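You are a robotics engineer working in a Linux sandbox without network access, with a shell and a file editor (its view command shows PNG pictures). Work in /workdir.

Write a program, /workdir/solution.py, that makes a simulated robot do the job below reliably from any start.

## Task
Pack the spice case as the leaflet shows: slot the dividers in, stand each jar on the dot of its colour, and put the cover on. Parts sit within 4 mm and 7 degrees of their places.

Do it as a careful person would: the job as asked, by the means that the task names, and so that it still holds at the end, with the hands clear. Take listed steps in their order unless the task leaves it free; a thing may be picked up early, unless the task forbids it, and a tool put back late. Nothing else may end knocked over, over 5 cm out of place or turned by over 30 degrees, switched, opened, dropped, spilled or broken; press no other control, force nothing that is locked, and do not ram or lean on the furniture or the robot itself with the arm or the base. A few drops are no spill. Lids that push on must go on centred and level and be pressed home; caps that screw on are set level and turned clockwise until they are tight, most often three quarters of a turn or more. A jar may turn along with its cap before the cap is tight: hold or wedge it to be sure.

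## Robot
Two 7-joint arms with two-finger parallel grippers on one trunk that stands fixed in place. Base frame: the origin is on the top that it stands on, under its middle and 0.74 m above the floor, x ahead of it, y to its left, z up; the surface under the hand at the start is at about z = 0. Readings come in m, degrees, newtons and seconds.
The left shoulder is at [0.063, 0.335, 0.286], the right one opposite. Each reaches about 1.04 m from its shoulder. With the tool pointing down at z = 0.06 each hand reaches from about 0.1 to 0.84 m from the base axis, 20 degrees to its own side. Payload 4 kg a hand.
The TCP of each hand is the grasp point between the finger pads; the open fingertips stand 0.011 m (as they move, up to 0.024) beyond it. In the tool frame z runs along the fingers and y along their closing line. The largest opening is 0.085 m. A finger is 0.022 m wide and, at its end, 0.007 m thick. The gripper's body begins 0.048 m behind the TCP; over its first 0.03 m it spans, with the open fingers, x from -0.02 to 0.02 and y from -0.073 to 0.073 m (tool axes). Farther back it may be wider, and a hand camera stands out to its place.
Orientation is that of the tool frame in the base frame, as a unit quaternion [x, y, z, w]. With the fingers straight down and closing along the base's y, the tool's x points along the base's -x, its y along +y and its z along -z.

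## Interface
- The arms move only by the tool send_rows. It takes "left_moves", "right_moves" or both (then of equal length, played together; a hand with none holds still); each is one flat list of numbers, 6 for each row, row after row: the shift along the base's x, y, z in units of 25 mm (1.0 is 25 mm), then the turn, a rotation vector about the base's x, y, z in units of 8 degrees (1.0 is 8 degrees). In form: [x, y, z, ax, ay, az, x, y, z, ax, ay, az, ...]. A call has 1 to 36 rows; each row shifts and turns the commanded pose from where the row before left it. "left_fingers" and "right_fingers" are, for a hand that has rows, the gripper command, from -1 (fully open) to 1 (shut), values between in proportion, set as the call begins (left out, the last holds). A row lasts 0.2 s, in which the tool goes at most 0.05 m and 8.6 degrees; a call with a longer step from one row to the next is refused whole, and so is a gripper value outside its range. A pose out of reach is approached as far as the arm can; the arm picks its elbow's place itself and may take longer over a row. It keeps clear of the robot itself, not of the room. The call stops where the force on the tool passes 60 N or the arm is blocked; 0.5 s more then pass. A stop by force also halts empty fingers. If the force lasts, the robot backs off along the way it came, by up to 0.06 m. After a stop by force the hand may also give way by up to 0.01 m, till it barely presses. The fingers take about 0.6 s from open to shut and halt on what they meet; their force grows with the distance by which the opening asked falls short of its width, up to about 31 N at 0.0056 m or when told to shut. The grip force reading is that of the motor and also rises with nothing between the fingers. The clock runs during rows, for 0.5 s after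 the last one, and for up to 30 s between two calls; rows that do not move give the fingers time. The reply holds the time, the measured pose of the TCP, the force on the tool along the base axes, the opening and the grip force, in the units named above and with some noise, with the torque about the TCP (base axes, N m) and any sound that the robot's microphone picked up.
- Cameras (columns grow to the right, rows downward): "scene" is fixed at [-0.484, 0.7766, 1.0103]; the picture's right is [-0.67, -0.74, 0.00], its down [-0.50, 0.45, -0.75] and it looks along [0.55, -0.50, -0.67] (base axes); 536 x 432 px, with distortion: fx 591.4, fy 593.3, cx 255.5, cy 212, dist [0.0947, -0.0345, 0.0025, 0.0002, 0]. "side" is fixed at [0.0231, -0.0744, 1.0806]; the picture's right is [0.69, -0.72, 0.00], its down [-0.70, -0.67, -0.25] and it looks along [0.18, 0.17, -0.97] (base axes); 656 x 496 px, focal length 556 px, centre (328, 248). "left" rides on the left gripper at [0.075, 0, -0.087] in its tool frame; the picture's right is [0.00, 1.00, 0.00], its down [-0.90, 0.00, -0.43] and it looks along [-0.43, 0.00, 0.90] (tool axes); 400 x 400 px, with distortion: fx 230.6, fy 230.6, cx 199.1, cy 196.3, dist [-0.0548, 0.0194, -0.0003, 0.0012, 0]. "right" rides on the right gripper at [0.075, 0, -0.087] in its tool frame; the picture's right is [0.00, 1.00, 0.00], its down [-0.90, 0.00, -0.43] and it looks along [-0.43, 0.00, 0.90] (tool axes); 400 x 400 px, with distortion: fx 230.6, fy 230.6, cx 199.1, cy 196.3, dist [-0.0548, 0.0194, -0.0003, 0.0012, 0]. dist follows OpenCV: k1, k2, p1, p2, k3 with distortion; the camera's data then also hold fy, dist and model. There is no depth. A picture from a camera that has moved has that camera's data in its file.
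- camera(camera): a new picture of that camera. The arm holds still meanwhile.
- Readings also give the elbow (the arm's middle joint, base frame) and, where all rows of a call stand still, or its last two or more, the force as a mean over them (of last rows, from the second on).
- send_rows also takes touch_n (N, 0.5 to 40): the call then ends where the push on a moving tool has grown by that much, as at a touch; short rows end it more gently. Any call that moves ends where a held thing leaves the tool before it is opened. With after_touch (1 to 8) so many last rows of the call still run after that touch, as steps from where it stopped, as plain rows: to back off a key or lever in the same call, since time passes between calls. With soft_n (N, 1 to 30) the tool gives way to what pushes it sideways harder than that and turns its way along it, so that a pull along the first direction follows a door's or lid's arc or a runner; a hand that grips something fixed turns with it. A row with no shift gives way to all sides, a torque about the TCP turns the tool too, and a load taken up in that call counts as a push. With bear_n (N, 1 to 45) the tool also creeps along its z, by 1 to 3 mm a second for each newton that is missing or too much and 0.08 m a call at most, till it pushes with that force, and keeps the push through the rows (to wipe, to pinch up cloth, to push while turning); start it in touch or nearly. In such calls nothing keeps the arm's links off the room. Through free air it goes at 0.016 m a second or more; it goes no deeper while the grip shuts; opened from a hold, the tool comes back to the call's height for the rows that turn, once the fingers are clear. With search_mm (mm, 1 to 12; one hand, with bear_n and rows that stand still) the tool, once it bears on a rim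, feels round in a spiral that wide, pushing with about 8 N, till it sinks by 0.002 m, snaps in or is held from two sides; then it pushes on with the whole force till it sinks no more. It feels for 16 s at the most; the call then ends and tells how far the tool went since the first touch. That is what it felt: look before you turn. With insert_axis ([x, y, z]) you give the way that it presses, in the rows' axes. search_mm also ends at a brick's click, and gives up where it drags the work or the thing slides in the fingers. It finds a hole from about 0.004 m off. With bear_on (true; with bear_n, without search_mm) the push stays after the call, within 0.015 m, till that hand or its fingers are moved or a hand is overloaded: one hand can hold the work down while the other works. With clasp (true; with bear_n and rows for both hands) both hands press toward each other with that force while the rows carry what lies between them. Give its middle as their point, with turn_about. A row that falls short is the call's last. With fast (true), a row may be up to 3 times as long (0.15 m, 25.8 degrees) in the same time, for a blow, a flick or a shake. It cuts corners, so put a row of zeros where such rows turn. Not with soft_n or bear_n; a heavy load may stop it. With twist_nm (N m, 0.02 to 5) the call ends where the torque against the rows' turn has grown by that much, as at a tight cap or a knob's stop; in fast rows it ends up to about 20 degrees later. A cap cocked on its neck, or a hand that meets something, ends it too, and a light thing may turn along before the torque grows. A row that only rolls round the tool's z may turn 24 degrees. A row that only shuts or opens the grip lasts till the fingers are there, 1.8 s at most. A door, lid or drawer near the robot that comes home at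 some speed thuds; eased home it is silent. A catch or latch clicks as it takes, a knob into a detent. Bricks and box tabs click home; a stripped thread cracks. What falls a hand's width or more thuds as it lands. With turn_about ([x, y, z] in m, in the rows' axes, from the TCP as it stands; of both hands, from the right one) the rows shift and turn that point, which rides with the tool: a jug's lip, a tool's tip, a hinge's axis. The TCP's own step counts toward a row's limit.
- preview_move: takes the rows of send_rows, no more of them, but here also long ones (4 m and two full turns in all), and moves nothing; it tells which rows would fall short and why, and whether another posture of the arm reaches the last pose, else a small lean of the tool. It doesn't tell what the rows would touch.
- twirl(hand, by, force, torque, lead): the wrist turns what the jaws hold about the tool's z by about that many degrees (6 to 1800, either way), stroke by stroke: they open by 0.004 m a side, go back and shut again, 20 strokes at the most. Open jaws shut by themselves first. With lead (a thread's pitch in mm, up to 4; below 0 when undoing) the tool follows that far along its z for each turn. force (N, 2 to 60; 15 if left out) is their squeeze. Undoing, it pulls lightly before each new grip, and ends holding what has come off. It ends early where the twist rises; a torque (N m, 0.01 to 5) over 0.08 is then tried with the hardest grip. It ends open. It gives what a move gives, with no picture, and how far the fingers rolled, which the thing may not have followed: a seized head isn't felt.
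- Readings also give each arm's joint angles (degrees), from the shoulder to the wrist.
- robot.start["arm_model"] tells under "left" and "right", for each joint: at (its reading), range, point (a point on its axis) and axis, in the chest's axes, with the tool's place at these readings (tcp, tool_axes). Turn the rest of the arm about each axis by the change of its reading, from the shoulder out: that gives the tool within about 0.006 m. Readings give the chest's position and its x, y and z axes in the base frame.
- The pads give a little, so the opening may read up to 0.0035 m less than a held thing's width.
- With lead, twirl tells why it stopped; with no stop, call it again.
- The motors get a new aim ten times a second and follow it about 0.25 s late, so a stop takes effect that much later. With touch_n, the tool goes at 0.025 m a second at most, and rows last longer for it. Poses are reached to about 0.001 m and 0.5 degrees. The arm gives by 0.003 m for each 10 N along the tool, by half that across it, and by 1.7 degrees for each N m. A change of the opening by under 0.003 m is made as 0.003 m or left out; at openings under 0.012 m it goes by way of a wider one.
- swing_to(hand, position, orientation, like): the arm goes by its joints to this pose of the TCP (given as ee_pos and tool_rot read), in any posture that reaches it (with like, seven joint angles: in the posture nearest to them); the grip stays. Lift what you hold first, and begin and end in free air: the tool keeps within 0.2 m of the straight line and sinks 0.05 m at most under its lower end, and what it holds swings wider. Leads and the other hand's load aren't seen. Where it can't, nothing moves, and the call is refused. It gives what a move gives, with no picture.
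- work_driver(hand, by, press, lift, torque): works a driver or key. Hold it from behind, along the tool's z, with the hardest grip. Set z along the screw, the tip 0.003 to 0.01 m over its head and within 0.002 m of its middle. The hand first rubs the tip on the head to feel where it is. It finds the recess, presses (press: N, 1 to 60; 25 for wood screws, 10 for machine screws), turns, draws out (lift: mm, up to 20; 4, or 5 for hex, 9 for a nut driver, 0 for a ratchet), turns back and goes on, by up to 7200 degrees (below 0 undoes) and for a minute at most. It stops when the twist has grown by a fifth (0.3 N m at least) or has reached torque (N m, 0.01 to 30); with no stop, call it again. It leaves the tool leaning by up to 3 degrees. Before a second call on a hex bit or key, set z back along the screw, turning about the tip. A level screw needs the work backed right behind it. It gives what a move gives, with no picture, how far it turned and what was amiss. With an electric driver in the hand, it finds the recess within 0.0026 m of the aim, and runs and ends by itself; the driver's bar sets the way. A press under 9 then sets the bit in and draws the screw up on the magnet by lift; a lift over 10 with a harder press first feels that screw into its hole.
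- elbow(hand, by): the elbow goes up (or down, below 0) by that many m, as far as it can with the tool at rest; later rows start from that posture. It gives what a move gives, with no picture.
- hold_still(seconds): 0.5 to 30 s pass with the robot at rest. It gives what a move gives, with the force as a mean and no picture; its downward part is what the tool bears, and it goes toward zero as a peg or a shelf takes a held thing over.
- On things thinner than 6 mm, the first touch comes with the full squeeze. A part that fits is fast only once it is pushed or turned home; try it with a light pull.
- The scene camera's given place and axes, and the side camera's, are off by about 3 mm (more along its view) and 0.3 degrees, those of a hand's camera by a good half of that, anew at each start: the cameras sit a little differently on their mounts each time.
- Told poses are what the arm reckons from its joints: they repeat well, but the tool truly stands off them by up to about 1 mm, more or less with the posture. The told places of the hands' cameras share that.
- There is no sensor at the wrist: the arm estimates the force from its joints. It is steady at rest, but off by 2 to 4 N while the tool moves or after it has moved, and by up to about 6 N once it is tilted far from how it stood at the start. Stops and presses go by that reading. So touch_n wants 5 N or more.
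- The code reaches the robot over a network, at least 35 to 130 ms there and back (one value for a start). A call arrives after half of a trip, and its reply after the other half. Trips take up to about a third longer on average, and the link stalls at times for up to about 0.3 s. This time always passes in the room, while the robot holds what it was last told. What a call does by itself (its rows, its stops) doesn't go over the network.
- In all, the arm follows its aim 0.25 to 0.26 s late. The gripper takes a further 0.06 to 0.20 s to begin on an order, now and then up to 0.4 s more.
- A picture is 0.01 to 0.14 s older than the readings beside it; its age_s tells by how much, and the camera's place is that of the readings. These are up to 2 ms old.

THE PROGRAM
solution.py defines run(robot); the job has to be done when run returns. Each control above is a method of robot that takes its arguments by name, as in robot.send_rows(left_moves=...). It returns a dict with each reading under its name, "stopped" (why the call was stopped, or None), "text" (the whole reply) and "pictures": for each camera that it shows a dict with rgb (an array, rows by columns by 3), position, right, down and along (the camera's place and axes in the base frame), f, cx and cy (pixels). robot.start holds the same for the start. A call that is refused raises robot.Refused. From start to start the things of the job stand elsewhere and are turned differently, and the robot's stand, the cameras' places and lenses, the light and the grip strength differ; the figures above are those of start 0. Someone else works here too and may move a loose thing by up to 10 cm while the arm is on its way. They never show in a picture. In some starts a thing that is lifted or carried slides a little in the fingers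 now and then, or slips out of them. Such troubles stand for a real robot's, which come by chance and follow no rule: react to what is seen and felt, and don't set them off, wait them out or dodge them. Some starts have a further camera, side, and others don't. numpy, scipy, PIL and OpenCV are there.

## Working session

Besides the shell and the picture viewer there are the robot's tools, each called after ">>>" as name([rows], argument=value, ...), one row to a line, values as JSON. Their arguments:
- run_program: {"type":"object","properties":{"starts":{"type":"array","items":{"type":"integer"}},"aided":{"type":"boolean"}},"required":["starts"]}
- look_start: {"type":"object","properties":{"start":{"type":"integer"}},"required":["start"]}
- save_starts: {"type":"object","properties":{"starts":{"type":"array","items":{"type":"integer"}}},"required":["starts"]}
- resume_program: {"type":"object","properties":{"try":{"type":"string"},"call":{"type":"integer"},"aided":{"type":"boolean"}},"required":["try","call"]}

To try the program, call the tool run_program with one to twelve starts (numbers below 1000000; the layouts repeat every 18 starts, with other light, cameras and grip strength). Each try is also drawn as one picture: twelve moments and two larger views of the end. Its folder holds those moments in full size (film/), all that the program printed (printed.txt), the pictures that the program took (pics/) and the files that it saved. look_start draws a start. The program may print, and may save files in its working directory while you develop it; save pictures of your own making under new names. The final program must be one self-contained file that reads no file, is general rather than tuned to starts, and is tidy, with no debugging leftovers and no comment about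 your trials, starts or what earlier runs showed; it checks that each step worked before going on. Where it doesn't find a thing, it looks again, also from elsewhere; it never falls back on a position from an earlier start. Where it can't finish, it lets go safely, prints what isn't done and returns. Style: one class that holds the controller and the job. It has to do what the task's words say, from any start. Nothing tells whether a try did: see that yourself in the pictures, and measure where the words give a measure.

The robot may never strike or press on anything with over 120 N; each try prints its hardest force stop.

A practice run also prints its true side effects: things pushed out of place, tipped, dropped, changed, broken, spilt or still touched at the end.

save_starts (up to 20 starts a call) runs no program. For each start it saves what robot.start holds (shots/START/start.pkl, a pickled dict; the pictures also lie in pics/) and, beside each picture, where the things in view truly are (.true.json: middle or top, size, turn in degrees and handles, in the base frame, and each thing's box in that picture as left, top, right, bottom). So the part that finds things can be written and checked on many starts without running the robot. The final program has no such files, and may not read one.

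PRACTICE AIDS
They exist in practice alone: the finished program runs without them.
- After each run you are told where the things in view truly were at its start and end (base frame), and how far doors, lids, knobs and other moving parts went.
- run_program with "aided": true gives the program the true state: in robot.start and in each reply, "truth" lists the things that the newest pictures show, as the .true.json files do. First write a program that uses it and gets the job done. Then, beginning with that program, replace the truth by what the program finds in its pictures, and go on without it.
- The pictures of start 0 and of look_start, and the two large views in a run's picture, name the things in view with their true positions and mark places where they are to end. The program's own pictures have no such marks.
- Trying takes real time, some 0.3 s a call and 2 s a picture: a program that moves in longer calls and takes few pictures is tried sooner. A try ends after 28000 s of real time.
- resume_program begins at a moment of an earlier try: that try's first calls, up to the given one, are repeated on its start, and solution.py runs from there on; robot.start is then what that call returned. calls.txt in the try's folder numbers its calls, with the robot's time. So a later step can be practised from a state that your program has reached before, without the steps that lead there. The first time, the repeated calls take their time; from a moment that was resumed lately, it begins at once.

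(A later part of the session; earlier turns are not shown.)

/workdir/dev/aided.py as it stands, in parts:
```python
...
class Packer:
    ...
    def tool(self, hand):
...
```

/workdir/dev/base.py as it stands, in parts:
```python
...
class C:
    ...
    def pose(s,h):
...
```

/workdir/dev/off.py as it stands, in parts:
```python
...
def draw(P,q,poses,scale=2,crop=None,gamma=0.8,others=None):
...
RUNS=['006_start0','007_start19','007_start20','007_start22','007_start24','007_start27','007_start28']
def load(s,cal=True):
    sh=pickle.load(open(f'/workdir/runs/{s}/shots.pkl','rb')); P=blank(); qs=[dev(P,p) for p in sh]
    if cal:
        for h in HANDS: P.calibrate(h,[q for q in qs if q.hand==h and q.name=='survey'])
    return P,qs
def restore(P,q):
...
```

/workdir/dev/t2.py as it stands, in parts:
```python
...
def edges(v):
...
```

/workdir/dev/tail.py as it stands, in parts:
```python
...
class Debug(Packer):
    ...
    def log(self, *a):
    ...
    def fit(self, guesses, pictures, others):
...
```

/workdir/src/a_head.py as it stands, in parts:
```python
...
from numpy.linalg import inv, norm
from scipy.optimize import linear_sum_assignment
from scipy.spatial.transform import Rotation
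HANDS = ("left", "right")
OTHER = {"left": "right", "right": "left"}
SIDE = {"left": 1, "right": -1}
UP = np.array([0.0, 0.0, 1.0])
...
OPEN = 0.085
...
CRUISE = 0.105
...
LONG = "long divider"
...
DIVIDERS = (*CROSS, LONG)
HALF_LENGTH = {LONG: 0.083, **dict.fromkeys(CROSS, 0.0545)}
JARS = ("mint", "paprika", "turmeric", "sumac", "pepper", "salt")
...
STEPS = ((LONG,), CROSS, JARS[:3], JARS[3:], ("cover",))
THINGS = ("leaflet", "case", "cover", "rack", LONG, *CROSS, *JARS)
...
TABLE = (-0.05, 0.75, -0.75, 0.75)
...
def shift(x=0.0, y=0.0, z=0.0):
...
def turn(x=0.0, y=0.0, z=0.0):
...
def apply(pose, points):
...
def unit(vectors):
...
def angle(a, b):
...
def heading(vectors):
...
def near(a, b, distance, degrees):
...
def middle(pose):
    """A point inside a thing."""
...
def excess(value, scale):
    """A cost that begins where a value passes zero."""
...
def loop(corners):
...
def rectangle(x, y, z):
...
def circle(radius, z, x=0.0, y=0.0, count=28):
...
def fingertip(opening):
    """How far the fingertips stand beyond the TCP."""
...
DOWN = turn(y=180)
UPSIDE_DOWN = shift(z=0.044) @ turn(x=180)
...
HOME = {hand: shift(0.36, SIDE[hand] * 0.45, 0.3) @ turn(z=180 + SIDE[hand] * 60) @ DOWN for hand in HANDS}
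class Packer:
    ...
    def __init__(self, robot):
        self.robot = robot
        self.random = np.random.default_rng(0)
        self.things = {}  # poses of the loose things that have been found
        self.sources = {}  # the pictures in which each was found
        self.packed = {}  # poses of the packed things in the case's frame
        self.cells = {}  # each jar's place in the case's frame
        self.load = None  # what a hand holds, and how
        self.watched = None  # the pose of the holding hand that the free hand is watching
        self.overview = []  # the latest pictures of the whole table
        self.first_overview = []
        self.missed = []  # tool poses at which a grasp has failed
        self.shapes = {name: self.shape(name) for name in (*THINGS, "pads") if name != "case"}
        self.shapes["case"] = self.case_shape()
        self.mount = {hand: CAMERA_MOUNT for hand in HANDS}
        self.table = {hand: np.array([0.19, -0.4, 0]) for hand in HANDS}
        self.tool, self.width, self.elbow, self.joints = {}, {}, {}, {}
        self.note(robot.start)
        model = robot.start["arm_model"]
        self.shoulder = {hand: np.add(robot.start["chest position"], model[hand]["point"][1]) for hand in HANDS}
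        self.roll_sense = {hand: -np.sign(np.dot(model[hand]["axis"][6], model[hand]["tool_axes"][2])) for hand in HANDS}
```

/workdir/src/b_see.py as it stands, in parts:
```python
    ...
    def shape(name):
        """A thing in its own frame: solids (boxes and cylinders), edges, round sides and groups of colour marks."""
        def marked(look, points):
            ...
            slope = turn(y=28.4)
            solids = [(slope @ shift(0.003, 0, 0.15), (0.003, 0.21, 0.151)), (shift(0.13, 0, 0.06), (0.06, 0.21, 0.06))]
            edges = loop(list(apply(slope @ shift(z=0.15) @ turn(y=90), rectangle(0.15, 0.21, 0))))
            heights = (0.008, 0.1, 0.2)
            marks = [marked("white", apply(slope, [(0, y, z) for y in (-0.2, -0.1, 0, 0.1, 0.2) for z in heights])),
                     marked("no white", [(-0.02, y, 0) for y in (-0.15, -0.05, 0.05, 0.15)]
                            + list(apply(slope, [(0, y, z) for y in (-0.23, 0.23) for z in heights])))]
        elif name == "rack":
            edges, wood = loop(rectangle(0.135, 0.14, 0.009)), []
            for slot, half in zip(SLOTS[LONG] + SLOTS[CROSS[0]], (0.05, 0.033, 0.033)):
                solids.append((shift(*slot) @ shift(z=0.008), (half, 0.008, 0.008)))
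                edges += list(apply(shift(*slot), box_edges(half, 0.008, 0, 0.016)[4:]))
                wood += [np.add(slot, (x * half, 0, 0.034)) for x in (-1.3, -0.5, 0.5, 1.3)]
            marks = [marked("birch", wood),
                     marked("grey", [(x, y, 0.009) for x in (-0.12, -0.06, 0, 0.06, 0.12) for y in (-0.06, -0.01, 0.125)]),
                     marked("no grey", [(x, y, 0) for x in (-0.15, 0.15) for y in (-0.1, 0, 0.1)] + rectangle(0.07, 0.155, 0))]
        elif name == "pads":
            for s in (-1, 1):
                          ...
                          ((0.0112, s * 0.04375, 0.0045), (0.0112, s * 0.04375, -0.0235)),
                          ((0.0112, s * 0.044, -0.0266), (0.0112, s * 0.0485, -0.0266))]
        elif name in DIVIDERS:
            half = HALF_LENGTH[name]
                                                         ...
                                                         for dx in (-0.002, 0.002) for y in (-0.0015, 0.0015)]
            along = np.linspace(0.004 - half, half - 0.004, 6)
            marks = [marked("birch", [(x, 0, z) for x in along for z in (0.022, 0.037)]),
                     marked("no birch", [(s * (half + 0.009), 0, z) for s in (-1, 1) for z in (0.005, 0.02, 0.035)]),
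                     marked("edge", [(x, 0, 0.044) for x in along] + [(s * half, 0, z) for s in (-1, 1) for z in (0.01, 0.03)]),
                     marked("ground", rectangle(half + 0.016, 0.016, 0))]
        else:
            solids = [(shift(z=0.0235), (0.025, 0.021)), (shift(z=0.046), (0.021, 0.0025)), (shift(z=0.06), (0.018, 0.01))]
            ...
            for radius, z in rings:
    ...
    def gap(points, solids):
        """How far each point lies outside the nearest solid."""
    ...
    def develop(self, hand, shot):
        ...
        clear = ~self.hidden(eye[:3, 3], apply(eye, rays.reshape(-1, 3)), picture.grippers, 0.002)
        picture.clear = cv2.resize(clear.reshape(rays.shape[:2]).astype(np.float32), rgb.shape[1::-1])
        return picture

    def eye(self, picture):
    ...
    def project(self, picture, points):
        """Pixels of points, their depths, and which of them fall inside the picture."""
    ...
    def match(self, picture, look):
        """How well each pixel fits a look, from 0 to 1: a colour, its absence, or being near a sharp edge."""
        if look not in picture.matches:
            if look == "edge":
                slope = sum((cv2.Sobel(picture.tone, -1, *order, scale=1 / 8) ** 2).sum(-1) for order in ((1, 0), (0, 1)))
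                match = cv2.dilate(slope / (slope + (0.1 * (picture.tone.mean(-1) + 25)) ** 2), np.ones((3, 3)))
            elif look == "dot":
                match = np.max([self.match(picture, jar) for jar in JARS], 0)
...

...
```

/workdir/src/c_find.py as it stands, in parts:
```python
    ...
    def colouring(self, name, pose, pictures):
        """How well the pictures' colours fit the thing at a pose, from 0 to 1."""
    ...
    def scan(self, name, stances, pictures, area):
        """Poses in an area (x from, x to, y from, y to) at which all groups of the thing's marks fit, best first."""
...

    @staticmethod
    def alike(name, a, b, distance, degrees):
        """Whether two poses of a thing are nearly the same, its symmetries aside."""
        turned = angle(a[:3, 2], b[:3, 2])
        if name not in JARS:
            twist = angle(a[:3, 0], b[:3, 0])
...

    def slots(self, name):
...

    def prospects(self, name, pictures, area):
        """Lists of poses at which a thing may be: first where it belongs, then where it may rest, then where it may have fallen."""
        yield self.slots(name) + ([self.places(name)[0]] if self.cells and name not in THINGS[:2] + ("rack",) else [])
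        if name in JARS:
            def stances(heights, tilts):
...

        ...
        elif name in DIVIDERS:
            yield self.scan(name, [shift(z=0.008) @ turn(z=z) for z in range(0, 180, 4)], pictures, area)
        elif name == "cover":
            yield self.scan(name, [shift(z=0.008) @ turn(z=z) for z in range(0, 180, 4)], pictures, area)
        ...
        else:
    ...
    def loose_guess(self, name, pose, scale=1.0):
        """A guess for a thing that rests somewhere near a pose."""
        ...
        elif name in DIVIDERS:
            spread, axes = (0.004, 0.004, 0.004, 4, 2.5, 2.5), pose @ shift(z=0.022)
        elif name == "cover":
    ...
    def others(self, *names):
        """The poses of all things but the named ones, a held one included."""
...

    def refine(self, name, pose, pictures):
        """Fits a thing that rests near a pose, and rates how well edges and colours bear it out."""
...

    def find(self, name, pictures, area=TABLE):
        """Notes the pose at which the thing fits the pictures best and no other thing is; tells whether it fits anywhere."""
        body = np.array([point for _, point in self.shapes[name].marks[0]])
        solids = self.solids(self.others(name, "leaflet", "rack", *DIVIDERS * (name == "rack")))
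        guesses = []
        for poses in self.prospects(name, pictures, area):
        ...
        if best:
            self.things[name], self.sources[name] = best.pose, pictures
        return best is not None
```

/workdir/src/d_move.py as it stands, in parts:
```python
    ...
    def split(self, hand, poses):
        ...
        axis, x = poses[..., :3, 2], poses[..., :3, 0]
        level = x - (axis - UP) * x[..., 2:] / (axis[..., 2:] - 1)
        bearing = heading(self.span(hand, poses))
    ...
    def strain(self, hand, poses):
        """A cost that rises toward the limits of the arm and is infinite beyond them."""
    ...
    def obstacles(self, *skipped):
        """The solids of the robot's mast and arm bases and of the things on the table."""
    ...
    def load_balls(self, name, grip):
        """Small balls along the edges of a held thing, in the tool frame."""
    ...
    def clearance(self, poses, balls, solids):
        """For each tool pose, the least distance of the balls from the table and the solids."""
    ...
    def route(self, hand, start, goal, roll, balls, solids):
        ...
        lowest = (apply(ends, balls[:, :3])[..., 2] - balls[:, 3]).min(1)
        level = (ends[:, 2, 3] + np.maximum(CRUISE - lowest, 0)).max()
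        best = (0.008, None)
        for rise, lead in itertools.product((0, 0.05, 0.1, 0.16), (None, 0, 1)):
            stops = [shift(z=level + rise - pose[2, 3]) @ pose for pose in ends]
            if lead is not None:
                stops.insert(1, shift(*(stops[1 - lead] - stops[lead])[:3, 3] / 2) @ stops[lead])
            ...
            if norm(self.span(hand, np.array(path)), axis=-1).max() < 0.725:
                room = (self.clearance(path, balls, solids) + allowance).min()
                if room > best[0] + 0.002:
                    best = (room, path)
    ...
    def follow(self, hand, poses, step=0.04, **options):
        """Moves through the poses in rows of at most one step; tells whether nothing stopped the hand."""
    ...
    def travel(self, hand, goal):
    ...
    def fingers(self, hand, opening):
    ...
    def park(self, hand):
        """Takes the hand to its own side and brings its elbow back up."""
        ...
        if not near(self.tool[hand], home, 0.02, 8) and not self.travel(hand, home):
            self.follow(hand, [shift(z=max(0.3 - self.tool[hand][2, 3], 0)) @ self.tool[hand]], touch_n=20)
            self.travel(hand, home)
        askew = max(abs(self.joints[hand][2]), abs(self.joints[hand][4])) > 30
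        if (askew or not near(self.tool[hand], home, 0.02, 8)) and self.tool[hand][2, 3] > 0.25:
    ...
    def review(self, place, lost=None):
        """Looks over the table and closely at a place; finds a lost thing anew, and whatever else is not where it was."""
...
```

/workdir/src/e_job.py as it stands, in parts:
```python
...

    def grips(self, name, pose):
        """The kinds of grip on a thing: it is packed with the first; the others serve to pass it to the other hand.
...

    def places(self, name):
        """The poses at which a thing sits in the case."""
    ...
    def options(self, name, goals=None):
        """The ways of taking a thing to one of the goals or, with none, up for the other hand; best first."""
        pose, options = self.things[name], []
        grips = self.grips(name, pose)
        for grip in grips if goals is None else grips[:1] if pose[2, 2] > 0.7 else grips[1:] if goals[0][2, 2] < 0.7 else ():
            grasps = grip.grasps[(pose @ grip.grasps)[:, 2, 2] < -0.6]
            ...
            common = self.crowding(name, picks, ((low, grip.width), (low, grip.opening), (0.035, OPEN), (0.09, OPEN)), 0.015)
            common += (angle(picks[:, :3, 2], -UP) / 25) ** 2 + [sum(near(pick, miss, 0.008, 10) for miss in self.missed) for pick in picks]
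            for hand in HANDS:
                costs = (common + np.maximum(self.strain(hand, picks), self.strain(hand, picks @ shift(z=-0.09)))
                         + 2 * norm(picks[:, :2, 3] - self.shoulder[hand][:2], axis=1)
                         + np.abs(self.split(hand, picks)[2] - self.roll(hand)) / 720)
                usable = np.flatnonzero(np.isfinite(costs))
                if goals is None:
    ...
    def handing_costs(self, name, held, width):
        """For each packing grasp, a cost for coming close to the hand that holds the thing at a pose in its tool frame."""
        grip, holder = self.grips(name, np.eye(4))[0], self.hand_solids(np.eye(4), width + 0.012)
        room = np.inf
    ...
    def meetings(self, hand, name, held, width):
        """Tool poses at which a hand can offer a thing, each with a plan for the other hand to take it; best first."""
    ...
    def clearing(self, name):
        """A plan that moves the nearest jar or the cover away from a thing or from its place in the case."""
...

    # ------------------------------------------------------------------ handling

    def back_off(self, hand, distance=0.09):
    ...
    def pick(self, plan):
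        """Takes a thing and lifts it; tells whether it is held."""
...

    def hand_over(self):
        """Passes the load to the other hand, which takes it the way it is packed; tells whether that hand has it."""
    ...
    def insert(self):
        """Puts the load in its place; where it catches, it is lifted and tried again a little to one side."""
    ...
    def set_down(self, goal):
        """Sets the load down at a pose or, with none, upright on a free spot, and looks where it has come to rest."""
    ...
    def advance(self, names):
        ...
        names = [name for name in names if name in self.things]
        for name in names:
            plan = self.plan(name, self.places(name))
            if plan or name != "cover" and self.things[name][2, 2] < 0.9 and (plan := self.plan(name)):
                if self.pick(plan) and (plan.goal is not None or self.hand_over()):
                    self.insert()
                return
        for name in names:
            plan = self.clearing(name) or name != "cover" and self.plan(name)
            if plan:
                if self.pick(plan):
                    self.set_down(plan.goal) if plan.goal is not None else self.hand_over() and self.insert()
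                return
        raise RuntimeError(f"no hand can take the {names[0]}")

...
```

```bash
cd /workdir; rm -rf src_v2; cp -r src src_v2; python - <<'E'
import re
def sub(f,a,b,n=1):
    s=open(f).read(); assert s.count(a)>=1,(f,a); open(f,'w').write(s.replace(a,b) if n==0 else s.replace(a,b,n))
f='src/b_see.py'
sub(f,'''            edges, wood = loop(rectangle(0.135, 0.14, 0.009)), []
''','''            solids, edges, wood = [(shift(z=0.004), (0.135, 0.14, 0.004))], loop(rectangle(0.135, 0.14, 0.009)), []
''')
sub(f,'''        picture.clear = cv2.resize(clear.reshape(rays.shape[:2]).astype(np.float32), rgb.shape[1::-1])
''','''        picture.clear = cv2.resize(clear.reshape(rays.shape[:2]).astype(np.float32), rgb.shape[1::-1])
        picture.slope = cv2.Sobel(picture.tone, -1, 1, 0, scale=1 / 8) + 1j * cv2.Sobel(picture.tone, -1, 0, 1, scale=1 / 8)
''')
sub(f,'''                slope = sum((cv2.Sobel(picture.tone, -1, *order, scale=1 / 8) ** 2).sum(-1) for order in ((1, 0), (0, 1)))
                match = cv2.dilate(slope / (slope + (0.1 * (picture.tone.mean(-1) + 25)) ** 2), np.ones((3, 3)))
''','''                power = (np.abs(picture.slope) ** 2).sum(-1)
                match = cv2.dilate(power / (power + (0.1 * (picture.tone.mean(-1) + 25)) ** 2), np.ones((3, 3)))
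''')
f='src/c_find.py'
sub(f,'''    @staticmethod
    def alike(''','''    def support(self, pictures, segments):
        """In how many of the pictures a straight edge runs along each segment (any shape by 2 by 3)."""
        total = 0.0
        for picture in pictures:
            if "grain" not in picture.matches:
                power = (np.abs(picture.slope) ** 2).sum(-1) + (0.05 * (picture.tone.mean(-1) + 25)) ** 2
                picture.matches["grain"] = gaussian_filter((picture.slope ** 2).sum(-1) / power, 0.7) * picture.clear
            pixels = self.project(picture, segments)[0] @ (1, 1j)
            line = pixels[..., 1] - pixels[..., 0]
            points = pixels[..., :1] + line[..., None] * np.linspace(0.06, 0.94, 10) + (0.5 + 0.5j)
            columns, rows = points.real.astype(int), points.imag.astype(int)
            inside = (columns >= 0) & (columns < picture.size[0]) & (rows >= 0) & (rows < picture.size[1])
            grain = (picture.matches["grain"][rows * inside, columns * inside] * inside).mean(-1)
            total = total + np.maximum(-(grain * line.conj() ** 2).real, 0) / (np.abs(line) ** 2 + 40)
        return total

    def strange_edges(self, pictures, area):
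        """Long straight edges over an area that belong to no known thing, plainest first."""
        heights = np.array(list(itertools.product(np.arange(0, 0.09, 0.003), repeat=2)))
        solids, found = self.solids(self.others()), []
        for picture in pictures:
            eye = self.eye(picture)
            grey = (70 * np.log(picture.tone.mean(-1).clip(0) / 10 + 1)).clip(0, 255).astype(np.uint8)
            lines = cv2.createLineSegmentDetector().detect(grey)[0]
            for ends in [] if lines is None else lines.reshape(-1, 2, 2):
                rays = np.column_stack([(ends - picture.centre) / picture.focal, (1, 1)]) @ eye[:3, :3].T
                if rays[:, 2].max() > -0.2 or not picture.clear[tuple(ends.mean(0)[::-1].astype(int))]:
                    continue
                segments = eye[:3, 3] + rays * ((heights - eye[2, 3]) / rays[:, 2])[..., None]
                level, centres = norm(segments[:, 1, :2] - segments[:, 0, :2], axis=1), segments.mean(1)[:, :2]
                segments = segments[(level > 0.035) & (level < 0.175) & (np.ptp(heights, axis=1) < level)
                                    & ((centres > area[::2]) & (centres < area[1::2])).all(1)]
                if len(segments):
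                    scores = self.support([p for p in pictures if p is not picture], segments)
                    best = segments[scores.argmax()]
                    if np.mean(self.gap(np.linspace(*best, 6), solids) < 0.002) < 0.6:
                        found.append((scores.max(), best))
        return [segment for _, segment in sorted(found, key=lambda each: -each[0])]

    def fallen(self, name, pictures, area):
        """Poses of a divider that has one of the strange edges as its own, best first."""
        half, found = HALF_LENGTH[name], []
        sides = np.array(loop([(half, 0, 0), (half, 0, 0.044), (-half, 0, 0.044), (-half, 0, 0)]))
        body = np.array([(x, 0, z) for x in np.linspace(-half, half, 7) for z in (0.002, 0.022, 0.042)])
        for start, end in self.strange_edges(pictures, area)[:80]:
            play = half - norm(end - start) / 2 + 0.004
            if play > 0:
                edge = shift(*(start + end) / 2) @ turn(z=heading(end - start)) @ turn(y=angle(unit(end - start), UP) - 90)
                poses = np.array([edge @ shift(x) @ turn(x=roll) for x in np.arange(-play, play, 0.004) for roll in range(0, 360, 8)])
                poses = poses[apply(poses, body)[..., 2].min(1) > -0.004]
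                scores = self.support(pictures, apply(poses[:, None], sides)).sum(1)
                scores *= 1 - np.mean(self.gap(apply(poses, body), self.solids(self.others(name))) < 0.001, axis=1)
                found += [(scores[i], poses[i]) for i in np.argsort(-scores)[:1]]
        return [pose for _, pose in sorted(found, key=lambda each: -each[0])]

    @staticmethod
    def alike(''')
sub('src/a_head.py','from scipy.optimize','from scipy.ndimage import gaussian_filter\nfrom scipy.optimize')
E
cat > dev/t20.py <<'E'
import sys; sys.path.insert(0,'dev')
from off import *
P,qs=load('011_start60')
for lo in (10,24):
    restore(P,qs[lo+10]); P.things.pop(LONG,None)
    pics=qs[lo+8:lo+11]+qs[lo:lo+8]
    area=np.repeat([.38,.06],2)+(-.2,.2,-.2,.2)
    t=time.time(); e=P.strange_edges(pics,area); print(len(e),time.time()-t)
    for s in e[:8]: print(s.ravel()*1000)
    t=time.time(); f=P.fallen(LONG,pics,area); print(len(f),time.time()-t)
    for p in f[:10]:
        g=P.refine(LONG,p,pics); print((apply(p,[(0,0,.022)])[0]*1000).round(),angle(p[:3,2],UP).round(),heading(p[:3,0]).round(),'->',(apply(g.pose,[(0,0,.022)])[0]*1000).round(),angle(g.pose[:3,2],UP).round(),heading(g.pose[:3,0]).round(),round(g.quality,2),round(g.colour,2),round(g.seen))
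E
OMP_NUM_THREADS=1 python dev/t20.py
```

```text
579 2.743828058242798
[ 351.74 -115.79    9.    295.33 -119.88    9.  ]
[308.05 170.01  12.   380.32 173.54   9.  ]
[309.43 170.92   9.   382.24 172.59   9.  ]
[328.9  171.49   9.   382.99 173.64   9.  ]
[220.25 167.29   9.   379.49 172.7    9.  ]
[227.61 165.76  12.   376.81 173.73  12.  ]
[234.39 167.32   9.   307.77 170.69   9.  ]
[381.14 170.92  12.   339.67 151.89   9.  ]
80 7.894514560699463
[350. 132.   8.] 88.0 -153.0 -> [350. 132.   7.] 93.0 -153.0 0.74 0.73 673
[350. 132.   8.] 96.0 -154.0 -> [350. 132.   7.] 93.0 -153.0 0.74 0.73 673
[349. 132.   7.] 96.0 -154.0 -> [350. 131.   7.] 93.0 -153.0 0.74 0.73 671
[349. 131.   8.] 96.0 -154.0 -> [350. 132.   7.] 93.0 -153.0 0.75 0.72 675
[351. 133.   9.] 88.0 -154.0 -> [350. 132.   7.] 93.0 -153.0 0.75 0.72 675
[350. 133.  10.] 96.0 -155.0 -> [350. 131.   7.] 93.0 -153.0 0.74 0.73 672
[397.  26.  55.] 88.0 -153.0 -> [395.  22.  48.] 90.0 -153.0 0.26 0.51 447
[352. 133.  10.] 88.0 -155.0 -> [350. 131.   7.] 93.0 -153.0 0.74 0.73 671
[351. 133.  13.] 88.0 -153.0 -> [350. 132.   7.] 93.0 -153.0 0.74 0.73 672
[360. 103.  31.] 0.0 -152.0 -> [360. 104.  34.] 3.0 -153.0 0.33 0.57 536
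399 2.093182325363159
[ 277.97 -119.8     6.    214.72 -125.76    6.  ]
[ 331.16 -118.12    6.    275.71 -119.07   12.  ]
[ 265.03 -120.84    6.    190.3  -125.93    3.  ]
[ 345.57 -117.55    6.    216.33 -125.4     9.  ]
[ 347.86 -117.16    6.    189.97 -127.62    9.  ]
[ 283.03 -121.72    6.    185.42 -127.95    9.  ]
[ 369.77 -114.76    6.    285.97 -119.41    3.  ]
[ 372.66 -113.85    3.    290.46 -118.25    3.  ]
80 7.022435665130615
[351. 133.   8.] 88.0 -154.0 -> [350. 132.   6.] 93.0 -153.0 0.72 0.71 521
[352. 133.   8.] 96.0 -153.0 -> [350. 132.   6.] 93.0 -153.0 0.72 0.71 521
[ 264. -143.    4.] 96.0 -175.0 -> [ 265. -144.    4.] 85.0 -176.0 0.46 0.15 733
[351. 133.   8.] 96.0 -154.0 -> [350. 132.   6.] 93.0 -153.0 0.72 0.71 521
[ 266. -145.    4.] 96.0 -176.0 -> [ 265. -144.    4.] 95.0 -176.0 0.45 0.11 716
[ 263. -143.    7.] 88.0 -176.0 -> [ 266. -144.    5.] 93.0 -176.0 0.45 0.11 716
[ 266. -145.    5.] 96.0 -176.0 -> [ 265. -144.    4.] 85.0 -176.0 0.44 0.15 713
[ 268. -141.    5.] 88.0 -174.0 -> [ 266. -144.    5.] 87.0 -176.0 0.45 0.15 714
[ 265. -144.    6.] 96.0 -177.0 -> [ 265. -144.    4.] 86.0 -176.0 0.44 0.15 713
[ 267. -145.   10.] 88.0 -176.0 -> [ 266. -144.    5.] 90.0 -176.0 0.43 0.11 693
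```

```bash
cd /workdir; cat > dev/t21.py <<'E'
import sys; sys.path.insert(0,'dev')
from off import *
P,qs=load('011_start57')
restore(P,qs[8]); n='turmeric'; P.things.pop(n)
pics=qs[:8]
c=np.array([.291,-.533,.04])
for yaw in (-90,-75,-105):
    T=shift(*c)@turn(z=yaw)@turn(y=15)@shift(z=-.035); g=P.refine(n,T,pics); print('true start',g.quality,g.colour,g.seen,apply(g.pose,[(0,0,.035)])*1000,angle(g.pose[:3,2],UP),heading(g.pose[:3,2]))
T=g.pose
for poses in P.prospects(n,pics,TABLE):
    for p in poses[:4]:
        print((apply(p,[(0,0,.035)])[0]*1000).round(),angle(p[:3,2],UP).round(),heading(p[:3,2]).round())
        for k in range(3):
            g=P.fit([P.loose_guess(n,p)],pics,P.others(n))[0]; p=g.pose
            print('   ->',(apply(g.pose,[(0,0,.035)])[0]*1000).round(),angle(g.pose[:3,2],UP).round(),heading(g.pose[:3,2]).round(),round(g.quality,2))
ims=[draw(P,q,{n:T},scale=5,crop=(c,40)) for q in pics if P.project(q,c[None])[2][0]]
cv2.imwrite('view/v.png',np.hstack(ims))
E
OMP_NUM_THREADS=1 python dev/t21.py
```

```text
Still running in the background as job /tmp/bash_jobs.1000/4b22368c5e4a (pid 4097).
```

View /workdir/view/v.png

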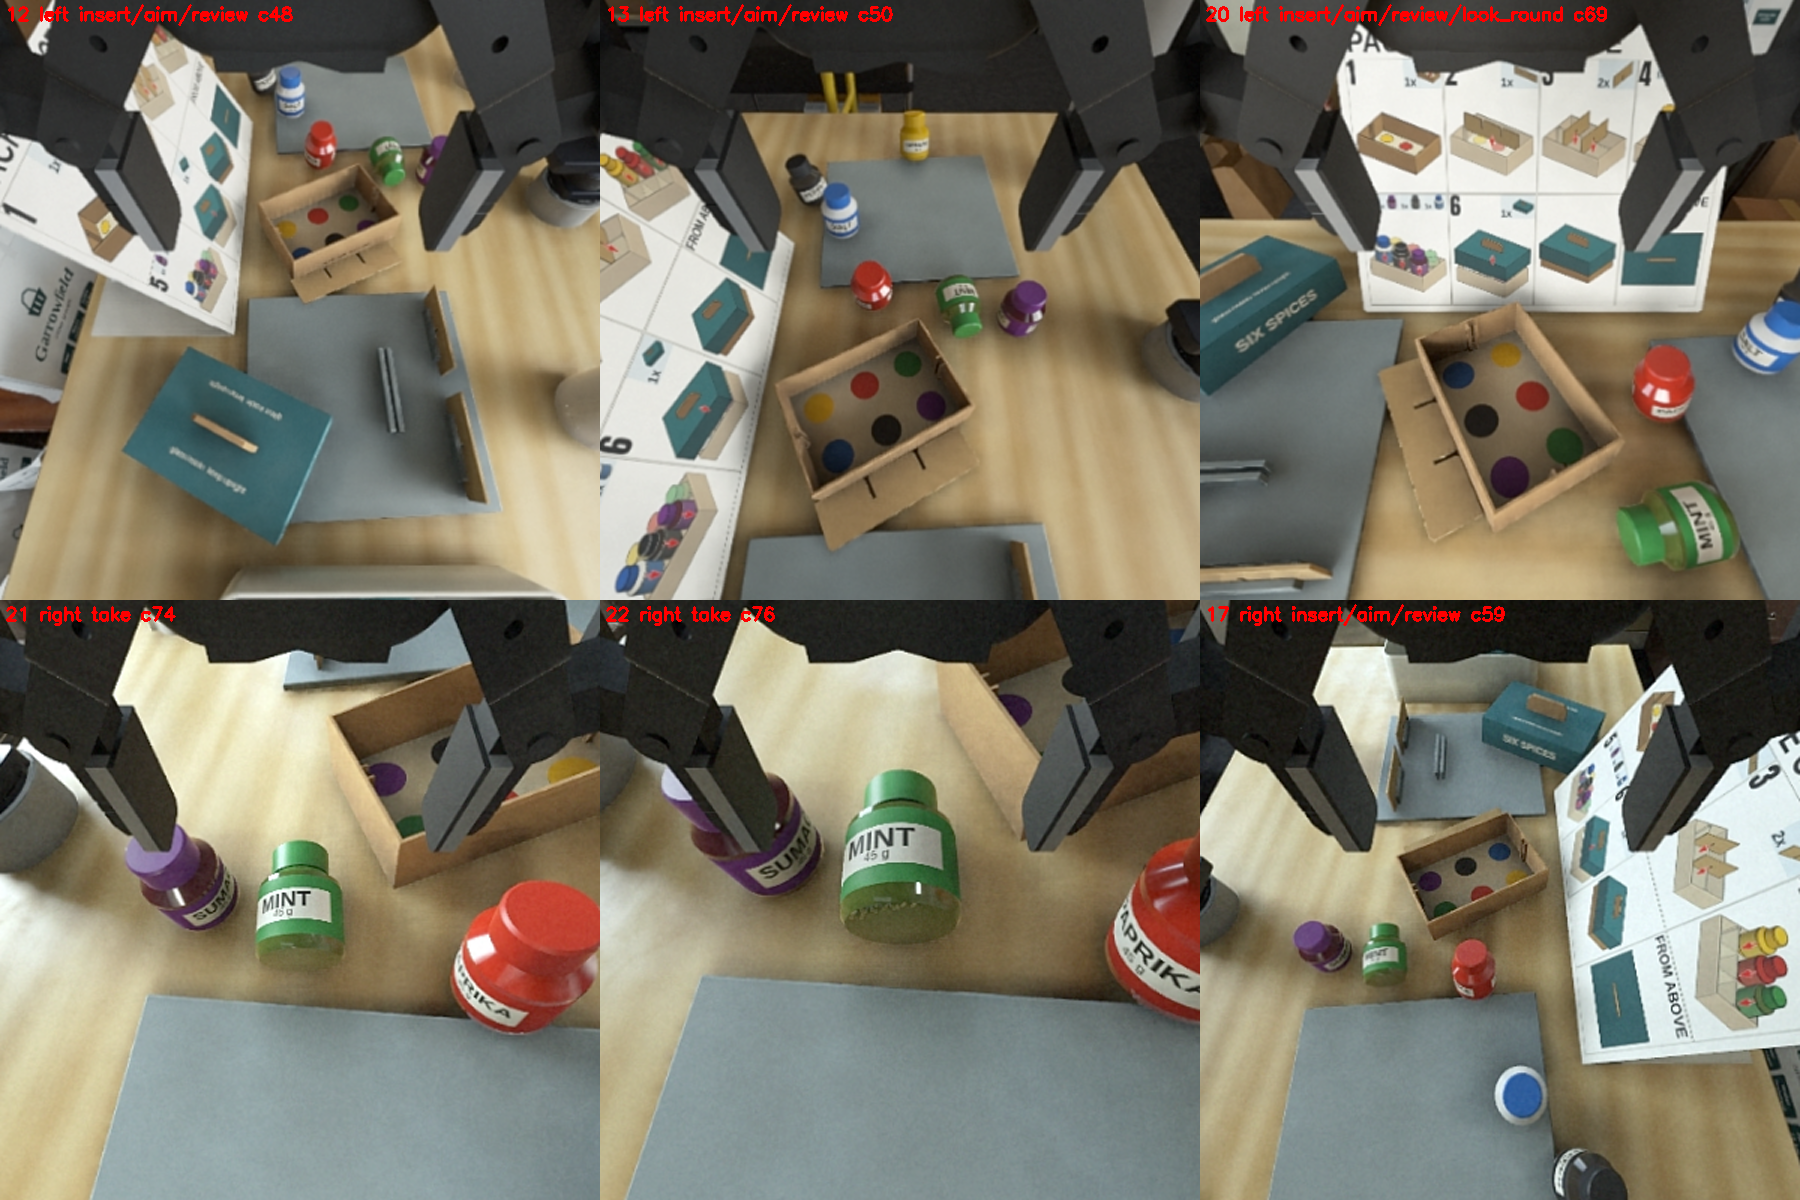

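```bash
cat /tmp/bash_jobs.1000/4b22368c5e4a/stdout /tmp/bash_jobs.1000/4b22368c5e4a/stderr; ps aux --sort=-%mem | head -5; free -m
```

```text
USER       PID %CPU %MEM    VSZ   RSS TTY      STAT START   TIME COMMAND
root         1  0.3  0.3  65372 13460 ?        S<Ll 12:17   0:44 /process_api --firecracker-init --addr 0.0.0.0:2024 --max-ws-buffer-size 32768 --block-local-connections --log-vsock-port 5002 --control-vsock-port 5001 --listen-vsock-port 2024 --tcp-readiness-only --auth-required
agent     4123 15.9  0.1   7112  4200 ?        R    15:52   0:45 ps aux --sort=-%mem
agent     4124 14.9  0.0   7696  2940 ?        S    15:52   0:42 head -5
               total        used        free      shared  buff/cache   available
Mem:            3984        1594        2489          13          50        2390
Swap:              0           0           0
```

```bash
cd /workdir; free -m; df -h /tmp /workdir | cat; du -sh runs; python - <<'E'
def sub(f,a,b,n=1):
    s=open(f).read(); assert s.count(a)>=1,(f,a); open(f,'w').write(s.replace(a,b) if n==0 else s.replace(a,b,n))
sub('dev/off.py',"def load(s,cal=True):\n    sh=pickle.load(open(f'/workdir/runs/{s}/shots.pkl','rb'));","def load(s,cal=True,upto=120):\n    sh=pickle.load(open(f'/workdir/runs/{s}/shots.pkl','rb'))[:upto];")
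f='src/b_see.py'
sub(f,'''        picture.slope = cv2.Sobel(picture.tone, -1, 1, 0, scale=1 / 8) + 1j * cv2.Sobel(picture.tone, -1, 0, 1, scale=1 / 8)
''','')
sub(f,'''        """How well each pixel fits a look, from 0 to 1: a colour, its absence, or being near a sharp edge."""''',
'''        """How well each pixel fits a look, from 0 to 1: a colour, or its absence."""''')
sub(f,'''            if look == "edge":
                power = (np.abs(picture.slope) ** 2).sum(-1)
                match = cv2.dilate(power / (power + (0.1 * (picture.tone.mean(-1) + 25)) ** 2), np.ones((3, 3)))
            elif look == "dot":''','''            if look == "dot":''')
sub(f,'''    @staticmethod
    def hidden(''','''    @staticmethod
    def grain(picture):
        """For each pixel a complex number: the square of the direction across its edge, scaled by how plain that is."""
        if "grain" not in picture.matches:
            slope = cv2.Sobel(picture.tone, -1, 1, 0, scale=1 / 8) + 1j * cv2.Sobel(picture.tone, -1, 0, 1, scale=1 / 8)
            power = (np.abs(slope) ** 2).sum(-1) + (0.05 * (picture.tone.mean(-1) + 25)) ** 2
            picture.matches["grain"] = gaussian_filter((slope ** 2).sum(-1) / power, 0.7) * picture.clear
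        return picture.matches["grain"]

    @staticmethod
    def hidden(''')
sub(f,'''            along = np.linspace(0.004 - half, half - 0.004, 6)
            marks = [marked("birch", [(x, 0, z) for x in along for z in (0.022, 0.037)]),
                     marked("no birch", [(s * (half + 0.009), 0, z) for s in (-1, 1) for z in (0.005, 0.02, 0.035)]),
                     marked("edge", [(x, 0, 0.044) for x in along] + [(s * half, 0, z) for s in (-1, 1) for z in (0.01, 0.03)]),
                     marked("ground", rectangle(half + 0.016, 0.016, 0))]
''','''            marks = [marked("birch", [(x, 0, z) for x in np.linspace(0.008 - half, half - 0.008, 6) for z in (0.02, 0.036)])]
''')
f='src/c_find.py'
sub(f,'''            if "grain" not in picture.matches:
                power = (np.abs(picture.slope) ** 2).sum(-1) + (0.05 * (picture.tone.mean(-1) + 25)) ** 2
                picture.matches["grain"] = gaussian_filter((picture.slope ** 2).sum(-1) / power, 0.7) * picture.clear
''','')
sub(f,'picture.matches["grain"][rows','self.grain(picture)[rows')
sub(f,'''            yield self.scan(name, [shift(z=0.008) @ turn(z=z) for z in range(0, 180, 4)], pictures, area)
        elif name == "cover":''','''            yield self.fallen(name, pictures, area)
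        elif name == "cover":''')
E
sed -i "s/load('011_start57')/load('011_start57',upto=10)/" dev/t21.py; OMP_NUM_THREADS=1 timeout 200 python dev/t21.py
```

```text
               total        used        free      shared  buff/cache   available
Mem:            3984         257        3825          13          51        3727
Swap:              0           0           0
Filesystem      Size  Used Avail Use% Mounted on
/dev/vda        252G  3.1G   79G   4% /
/dev/vda        252G  3.1G   79G   4% /
1.6G	runs
true start 0.6250664019933687 0.6465953 224.34311146312928 [[ 291.89 -532.52   43.34]] 14.784097026433727 -86.87621397402138
true start 0.6304352612662254 0.6514078 225.09623212242326 [[ 291.93 -532.51   43.52]] 14.745423774490378 -86.728956727703
true start 0.6306901461772039 0.64282846 224.43674811325167 [[ 291.9  -532.56   43.56]] 14.71968583165706 -86.5158996364507
[ 385. -125.   39.] 0.0 0.0
   -> [ 388. -132.   37.] 12.0 -130.0 0.29
   -> [ 391. -135.   36.] 19.0 -103.0 0.31
   -> [ 387. -141.   29.] 13.0 -79.0 0.3
[ 310. -526.   40.] 0.0 0.0
   -> [ 297. -529.   45.] 11.0 -2.0 0.3
   -> [ 292. -532.   45.] 14.0 -86.0 0.63
   -> [ 292. -533.   45.] 14.0 -86.0 0.63
[ 282. -526.   29.] 90.0 -30.0
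   -> [ 276. -530.   34.] 71.0 -20.0 0.27
   -> [ 277. -531.   37.] 61.0 -18.0 0.3
   -> [ 277. -532.   38.] 60.0 -13.0 0.32
[ 278. -538.   29.] 90.0 0.0
   -> [ 277. -538.   28.] 103.0 2.0 0.29
   -> [ 282. -537.   28.] 113.0 5.0 0.32
   -> [ 281. -537.   28.] 122.0 5.0 0.37
[ 302. -538.   29.] 90.0 120.0
   -> [ 298. -539.   29.] 99.0 112.0 0.27
   -> [ 296. -540.   30.] 111.0 110.0 0.3
   -> [ 296. -540.   30.] 111.0 110.0 0.3
[ 298. -530.   36.] 30.0 60.0
   -> [ 290. -534.   39.] 21.0 39.0 0.38
   -> [ 289. -535.   42.] 23.0 24.0 0.44
   -> [ 290. -535.   42.] 23.0 24.0 0.44
[ 302. -526.   52.] 180.0 0.0
   -> [ 300. -527.   54.] 174.0 138.0 0.5
   -> [ 297. -528.   50.] 168.0 114.0 0.54
   -> [ 296. -528.   46.] 167.0 109.0 0.56
[ 298. -530.   52.] 30.0 60.0
   -> [ 293. -534.   54.] 19.0 33.0 0.38
   -> [ 291. -535.   50.] 17.0 24.0 0.41
   -> [ 290. -535.   46.] 21.0 25.0 0.42
[ 298. -526.   36.] 180.0 0.0
   -> [ 294. -527.   35.] 174.0 174.0 0.49
   -> [ 292. -527.   27.] 167.0 100.0 0.69
   -> [ 291. -527.   22.] 167.0 100.0 0.72
```

```bash
cd /workdir; python - <<'E'
def sub(f,a,b,n=1):
    s=open(f).read(); assert s.count(a)>=1,(f,a); open(f,'w').write(s.replace(a,b) if n==0 else s.replace(a,b,n))
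def between(f,a,b,new):
    s=open(f).read(); i=s.index(a); j=s.index(b,i); open(f,'w').write(s[:i]+new+s[j:])
f='src/c_find.py'
between(f,'    def refine(','    def find(','''    def sunken(self, name, pose, depth):
        """Whether a thing would lie mostly inside others, by a depth, or reach below the table."""
        body = apply(pose, [point for _, point in self.shapes[name].marks[0]])
        solids = self.solids(self.others(name, "leaflet", "rack", *DIVIDERS * (name == "rack")))
        return np.mean(self.gap(body, solids) < -depth) > 0.45 or apply(pose, self.shapes[name].edges)[..., 2].min() < -0.007

    def refine(self, name, pose, pictures):
        """Fits a thing that rests near a pose, and rates how well edges and colours bear it out."""
        def fitted(pose, scale):
            return self.fit([self.loose_guess(name, pose, scale)], pictures, self.others(name))[0]

        guess = fitted(pose, 1)
        if name in JARS and guess.quality < 0.56:
            guess = fitted(guess.pose, 1)
        if guess.quality > 0.4:
            guess = fitted(guess.pose, 0.6)
        guess.colour = self.colouring(name, guess.pose, pictures)
        guess.likely = guess.quality > 0.48 and guess.quality + guess.colour > 1 and not self.sunken(name, guess.pose, 0)
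        return guess

    def right_way_up(self, name, pose, pictures):
        """A divider's pose or that pose upside down, whichever has its notches where the pictures show them."""
        poses = (pose, pose @ UPSIDE_DOWN)
        return max(poses, key=lambda each: self.support(pictures, apply(each, self.shapes[name].edges[12:])).sum())

''')
between(f,'        body = np.array([point for _, point in self.shapes[name].marks[0]])','        guesses = []','')
sub(f,'''                if not any(self.alike(name, pose, other, 0.02, 25) for other in tried) \\
                        and np.mean(self.gap(apply(pose, body), solids) < 0.002) < 0.45:
''','''                if not any(self.alike(name, pose, other, 0.02, 25) for other in tried) and not self.sunken(name, pose, -0.001):
''')
sub(f,'''            self.things[name], self.sources[name] = best.pose, pictures
''','''            self.things[name], self.sources[name] = best.pose, pictures
            if name in DIVIDERS and not any(self.alike(name, best.pose, pose, 0.015, 8) for pose in self.homes(name)):
                self.things[name] = self.right_way_up(name, best.pose, pictures)
''')
sub(f,'''    def prospects(self, name, pictures, area):
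        """Lists of poses at which a thing may be: first where it belongs, then where it may rest, then where it may have fallen."""
        yield self.slots(name) + ([self.places(name)[0]] if self.cells and name not in THINGS[:2] + ("rack",) else [])
''','''    def homes(self, name):
        """Where a thing belongs: in the board's slots and in the case."""
        return self.slots(name) + ([self.places(name)[0]] if self.cells and name in sum(STEPS, ()) else [])

    def prospects(self, name, pictures, area):
        """Lists of poses at which a thing may be: where it belongs, where it may rest, where it may have fallen."""
        yield self.homes(name)
''')
sub(f,'''        turned = angle(a[:3, 2], b[:3, 2])
''','''        turned = angle(a[:3, 2], b[:3, 2])
''')
sub(f,"spread, axes = (0.004, 0.004, 0.004, 4, 2.5, 2.5), pose @ shift(z=0.022)","spread, axes = (0.004, 0.004, 0.004, 5, 2.5, 2.5), pose @ shift(z=0.022)")

f='src/d_move.py'
sub(f,"level = x - (axis - UP) * x[..., 2:] / (axis[..., 2:] - 1)","level = x - (axis - UP) * x[..., 2:] / np.minimum(axis[..., 2:] - 1, -1e-9)")
sub(f,'''        level = (ends[:, 2, 3] + np.maximum(CRUISE - lowest, 0)).max()
''','''        levels = ends[:, 2, 3] + np.maximum(CRUISE - lowest, 0)
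''')
sub(f,'''        for rise, lead in itertools.product((0, 0.05, 0.1, 0.16), (None, 0, 1)):
            stops = [shift(z=level + rise - pose[2, 3]) @ pose for pose in ends]
''','''        for rise, lead in itertools.product((0, 0.05, 0.1, 0.16, 0.23, 0.3), (None, 0, 1)):
            stops = [shift(z=max(level, levels.min() + rise) - pose[2, 3]) @ pose for level, pose in zip(levels, ends)]
''')
sub(f,'''                room = (self.clearance(path, balls, solids) + allowance).min()
''','''                room = min((self.clearance(path, balls, solids) + allowance).min(), 0.03)
                room -= 0.006 * np.isinf(self.strain(hand, np.array(path))).sum()
''')
sub(f,'''            self.follow(hand, [shift(z=max(0.3 - self.tool[hand][2, 3], 0)) @ self.tool[hand]], touch_n=20)
            self.travel(hand, home)
''','''            self.travel(OTHER[hand], HOME[OTHER[hand]])
            if not self.travel(hand, home):
                self.follow(hand, [shift(z=max(0.3 - self.tool[hand][2, 3], 0)) @ self.tool[hand]], touch_n=20)
                self.travel(hand, home)
''')

f='src/e_job.py'
between(f,'    def grips(','    def places(','''    @staticmethod
    def fingertips(point, spin, lean, depth=0.0):
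        """The frame of fingertips that come from a side and stand a depth past a point."""
        return shift(*point) @ turn(z=spin) @ turn(y=lean) @ shift(z=-depth) @ DOWN

    @staticmethod
    def grip(width, opening, tips):
        """A kind of grip: the width that the fingers close on, the opening to come in with, and its tool poses."""
        return SimpleNamespace(width=width, opening=opening, grasps=np.array(tips) @ shift(z=-fingertip(width)))

    def kinds_of_grip(self, name):
        """A thing's grips in its frame: it is packed with the first; the second serves to pass it to the other hand."""
        def corner(lean):
            """How far the corner of a leaning finger lies below the middle of its tip."""
            return 0.011 * abs(np.sin(np.radians(lean)))

        if name == "cover":
            handle = [self.fingertips((0, 0, 0.052 + corner(lean)), spin, lean)
                      for spin in (0, 180) for lean in (0, -10, 10, -20, 20)]
            return [self.grip(0.006, 0.03, handle)]
        if name in JARS:
            cap = [self.fingertips((0, 0, 0.0625), spin, lean, (0.01 - corner(lean)) / np.cos(np.radians(lean)))
                   for spin in range(0, 360, 15) for lean in (0, -12, 12, -20, 20, -28, 28, -36, 36)]
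            body = [self.fingertips((0, 0, 0.02), spin, lean, 0.008 if abs(lean) < 140 else -0.002)
                    for spin in range(0, 360, 10) for lean in range(-180, 180, 15) if abs(lean) > 70]
            return [self.grip(0.036, 0.056, cap), self.grip(0.05, 0.07, body)]
        top = [self.fingertips((x, 0, 0.022 + corner(lean)), spin, lean) for x in ((0,) if name == LONG else (-0.022, 0.022))
               for spin in (0, 180) for lean in range(-36, 37, 6)]
        faces = [turn(z=end) @ self.fingertips((HALF_LENGTH[name] - 0.016, 0, 0.022), 0, lean) @ turn(z=spin)
                 for end in (0, 180) for spin in (0, 180) for lean in range(-15, 200, 15)]
        return [self.grip(0.003, 0.024, top), self.grip(0.003, 0.02, faces)]

    def edge_grips(self, name, pose):
        """The grips across the long edges of a divider that lies flat or leans, with the fingers nearly straight down."""
        roll = np.degrees(np.arctan2(pose[2, 2], pose[2, 1]))
        grips = []
        for slant in {0, round((roll + 90) % 180 - 90)} if name in DIVIDERS else ():
            sine, cosine = abs(np.sin(np.radians(slant))), np.cos(np.radians(slant))
            facing = turn(x=slant + 180 * (abs(roll) > 90) - 90)
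            tips = [shift(s * (HALF_LENGTH[name] - inset), 0, 0.022) @ facing @ self.fingertips((0, 0, 0), spin, 0, 0.022 * sine + 0.003)
                    for s in (-1, 1) for inset in (0.012, 0.022, 0.034, 0.046) for spin in (0, 180)]
            width = 0.044 * cosine + 0.003 * sine
            grips += [self.grip(width, width + 0.011, tips)] * bool(abs(slant) < 35)
        return grips

''')
sub(f,"        grips = self.grips(name, pose)\n","        grips = self.grips[name] + self.edge_grips(name, pose)\n")
sub(f,"self.grips(name, np.eye(4))[0]","self.grips[name][0]",0)
sub(f,'''            common += (angle(picks[:, :3, 2], -UP) / 25) ** 2 + [''','''            common += (angle(picks[:, :3, 2], -UP) / 25) ** 2 + [''')
sub(f,'''                         + 2 * norm(picks[:, :2, 3] - self.shoulder[hand][:2], axis=1)
''','''                         + 2 * norm(picks[:, :2, 3] - self.shoulder[hand][:2], axis=1)
                         + excess(-SIDE[hand] * picks[:, 1, 3] - 0.15, 0.1)
''')
sub(f,'''    # ------------------------------------------------------------------ handling
''','''    def dragging(self, name):
        """A hand, a tool pose with the shut fingers on a fallen divider, and a shift that takes it to more room."""
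        pose, half = self.things[name], HALF_LENGTH[name]
        outline, solids = apply(pose, self.load_balls(name, np.eye(4))[:, :3]) + 0.003 * UP, self.obstacles(name)
        steps, costs = [point for reach in (0.02, 0.04, 0.06) for point in circle(reach, 0, count=12)], []
        for step in steps:
            self.things[name] = shift(*step) @ pose
            blocked = np.mean(self.gap(outline + np.linspace((0, 0, 0), step, 12)[:, None], solids) < 0)
            costs.append(min([option.cost for option in self.options(name)] + [12]) + 200 * blocked + 20 * norm(step))
        self.things[name] = pose
        spots = [(x, 0, z) for x in (0, -half / 3, half / 3, -half / 1.5, half / 1.5) for z in (0.022, 0.01, 0.034, 0, 0.044)]
        tips = list(itertools.product(spots, range(0, 360, 15), (0, -15, 15)))
        presses = self.grip(0, 0, [self.fingertips(apply(pose, [spot])[0] + 0.002 * UP, *turns) for spot, *turns in tips]).grasps
        common = np.array([40 * norm(np.subtract(spot, (0, 0, 0.022))) + abs(lean) / 15 for spot, _, lean in tips])
        common += [sum(near(press, miss, 0.008, 60) for miss in self.missed) for press in presses]
        for step in (steps[i] for i in np.argsort(costs)[:4]):
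            ends = np.array([presses, shift(*step) @ presses])
            crowding = sum(self.crowding(name, poses, ((0.003, 0), (0.05, 0)), 0.01) for poses in ends)
            totals = np.array([common + crowding + self.strain(hand, ends).max(0) + 2 * norm(pose[:3, 3] - self.shoulder[hand])
                               for hand in HANDS])
            if np.isfinite(totals.min()):
                i, j = np.unravel_index(totals.argmin(), totals.shape)
                return HANDS[i], presses[j], step
        return None

    # ------------------------------------------------------------------ handling
''')
sub(f,'''    def hand_over(self):''','''    def drag(self, name):
        """Drags a fallen divider that no hand can take, and looks where it has got to; tells whether that was tried."""
        plan = self.dragging(name)
        if plan:
            hand, press, step = plan
            self.missed.append(press)
            self.park(OTHER[hand])
            if self.travel(hand, shift(z=0.06) @ press):
                self.fingers(hand, 0)
                self.follow(hand, [shift(z=-0.008) @ press], step=0.003, touch_n=6)
                self.follow(hand, [shift(*step) @ self.tool[hand]], step=0.004, bear_n=7)
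                self.follow(hand, [shift(z=0.08) @ self.tool[hand]], step=0.02)
                self.fingers(hand, OPEN)
                self.review(middle(self.things[name]) + step, lost=name)
        return plan is not None

    def hand_over(self):''')
between(f,'        for name in names:\n            plan = self.clearing(name)','        raise RuntimeError(f"no hand','''        for name in names:
            if name in DIVIDERS and not any(self.alike(name, self.things[name], slot, 0.015, 10) for slot in self.slots(name)):
                if self.drag(name):
                    return
            plan = self.clearing(name) or name != "cover" and self.plan(name)
            if plan:
                if self.pick(plan):
                    if plan.goal is not None:
                        self.set_down(plan.goal)
                    elif self.hand_over():
                        self.insert()
                return
''')
sub('src/a_head.py','''        self.mount = {hand''','''        self.grips = {name: self.kinds_of_grip(name) for step in STEPS for name in step}
        self.mount = {hand''')
E
cat >> dev/t20.py <<'E'
restore(P,qs[20]); P.things.pop(LONG,None); pics=qs[18:21]+qs[10:18]
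t=time.time(); print(P.find(LONG,pics,area),time.time()-t); T=P.things[LONG]; print(T.round(3))
print([P.support(pics,apply(e,P.shapes[LONG].edges[12:])).sum() for e in (T,T@UPSIDE_DOWN)])
t=time.time(); print(P.options(LONG)[:1],time.time()-t)
d=P.dragging(LONG); print(d[0],d[1].round(3),np.round(d[2],3),time.time()-t)
P.things[LONG]=shift(*d[2])@T
o=P.options(LONG); print(len(o),o[0].hand,o[0].cost,o[0].width,(P.things[LONG]@o[0].grasp).round(3)); print(len(P.meetings(o[0].hand,LONG,inv(o[0].grasp),o[0].width)))
E
sed -i 's/^for lo in (10,24):/area=np.repeat([.38,.06],2)+(-.2,.2,-.2,.2)\nfor lo in ():/' dev/t20.py; OMP_NUM_THREADS=1 timeout 300 python dev/t20.py
```

```text
True 11.853357315063477
[[-0.89  0.02  0.45  0.34]
 [-0.45  0.07 -0.89  0.15]
 [-0.05 -1.   -0.05  0.01]
 [ 0.    0.    0.    1.  ]]
[np.float64(28.086459571127556), np.float64(0.03772944448286302)]
[] 0.023944377899169922
left [[ 0.5  -0.87 -0.    0.35]
 [-0.87 -0.5   0.    0.13]
 [-0.    0.   -1.    0.03]
 [ 0.    0.    0.    1.  ]] [0.04 0.02 0.  ] 3.132255792617798
16 left 1.9015106316913417 0.044 [[-0.89 -0.45  0.02  0.45]
 [-0.45  0.89  0.07  0.18]
 [-0.05  0.05 -1.    0.03]
 [ 0.    0.    0.    1.  ]]
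6
```

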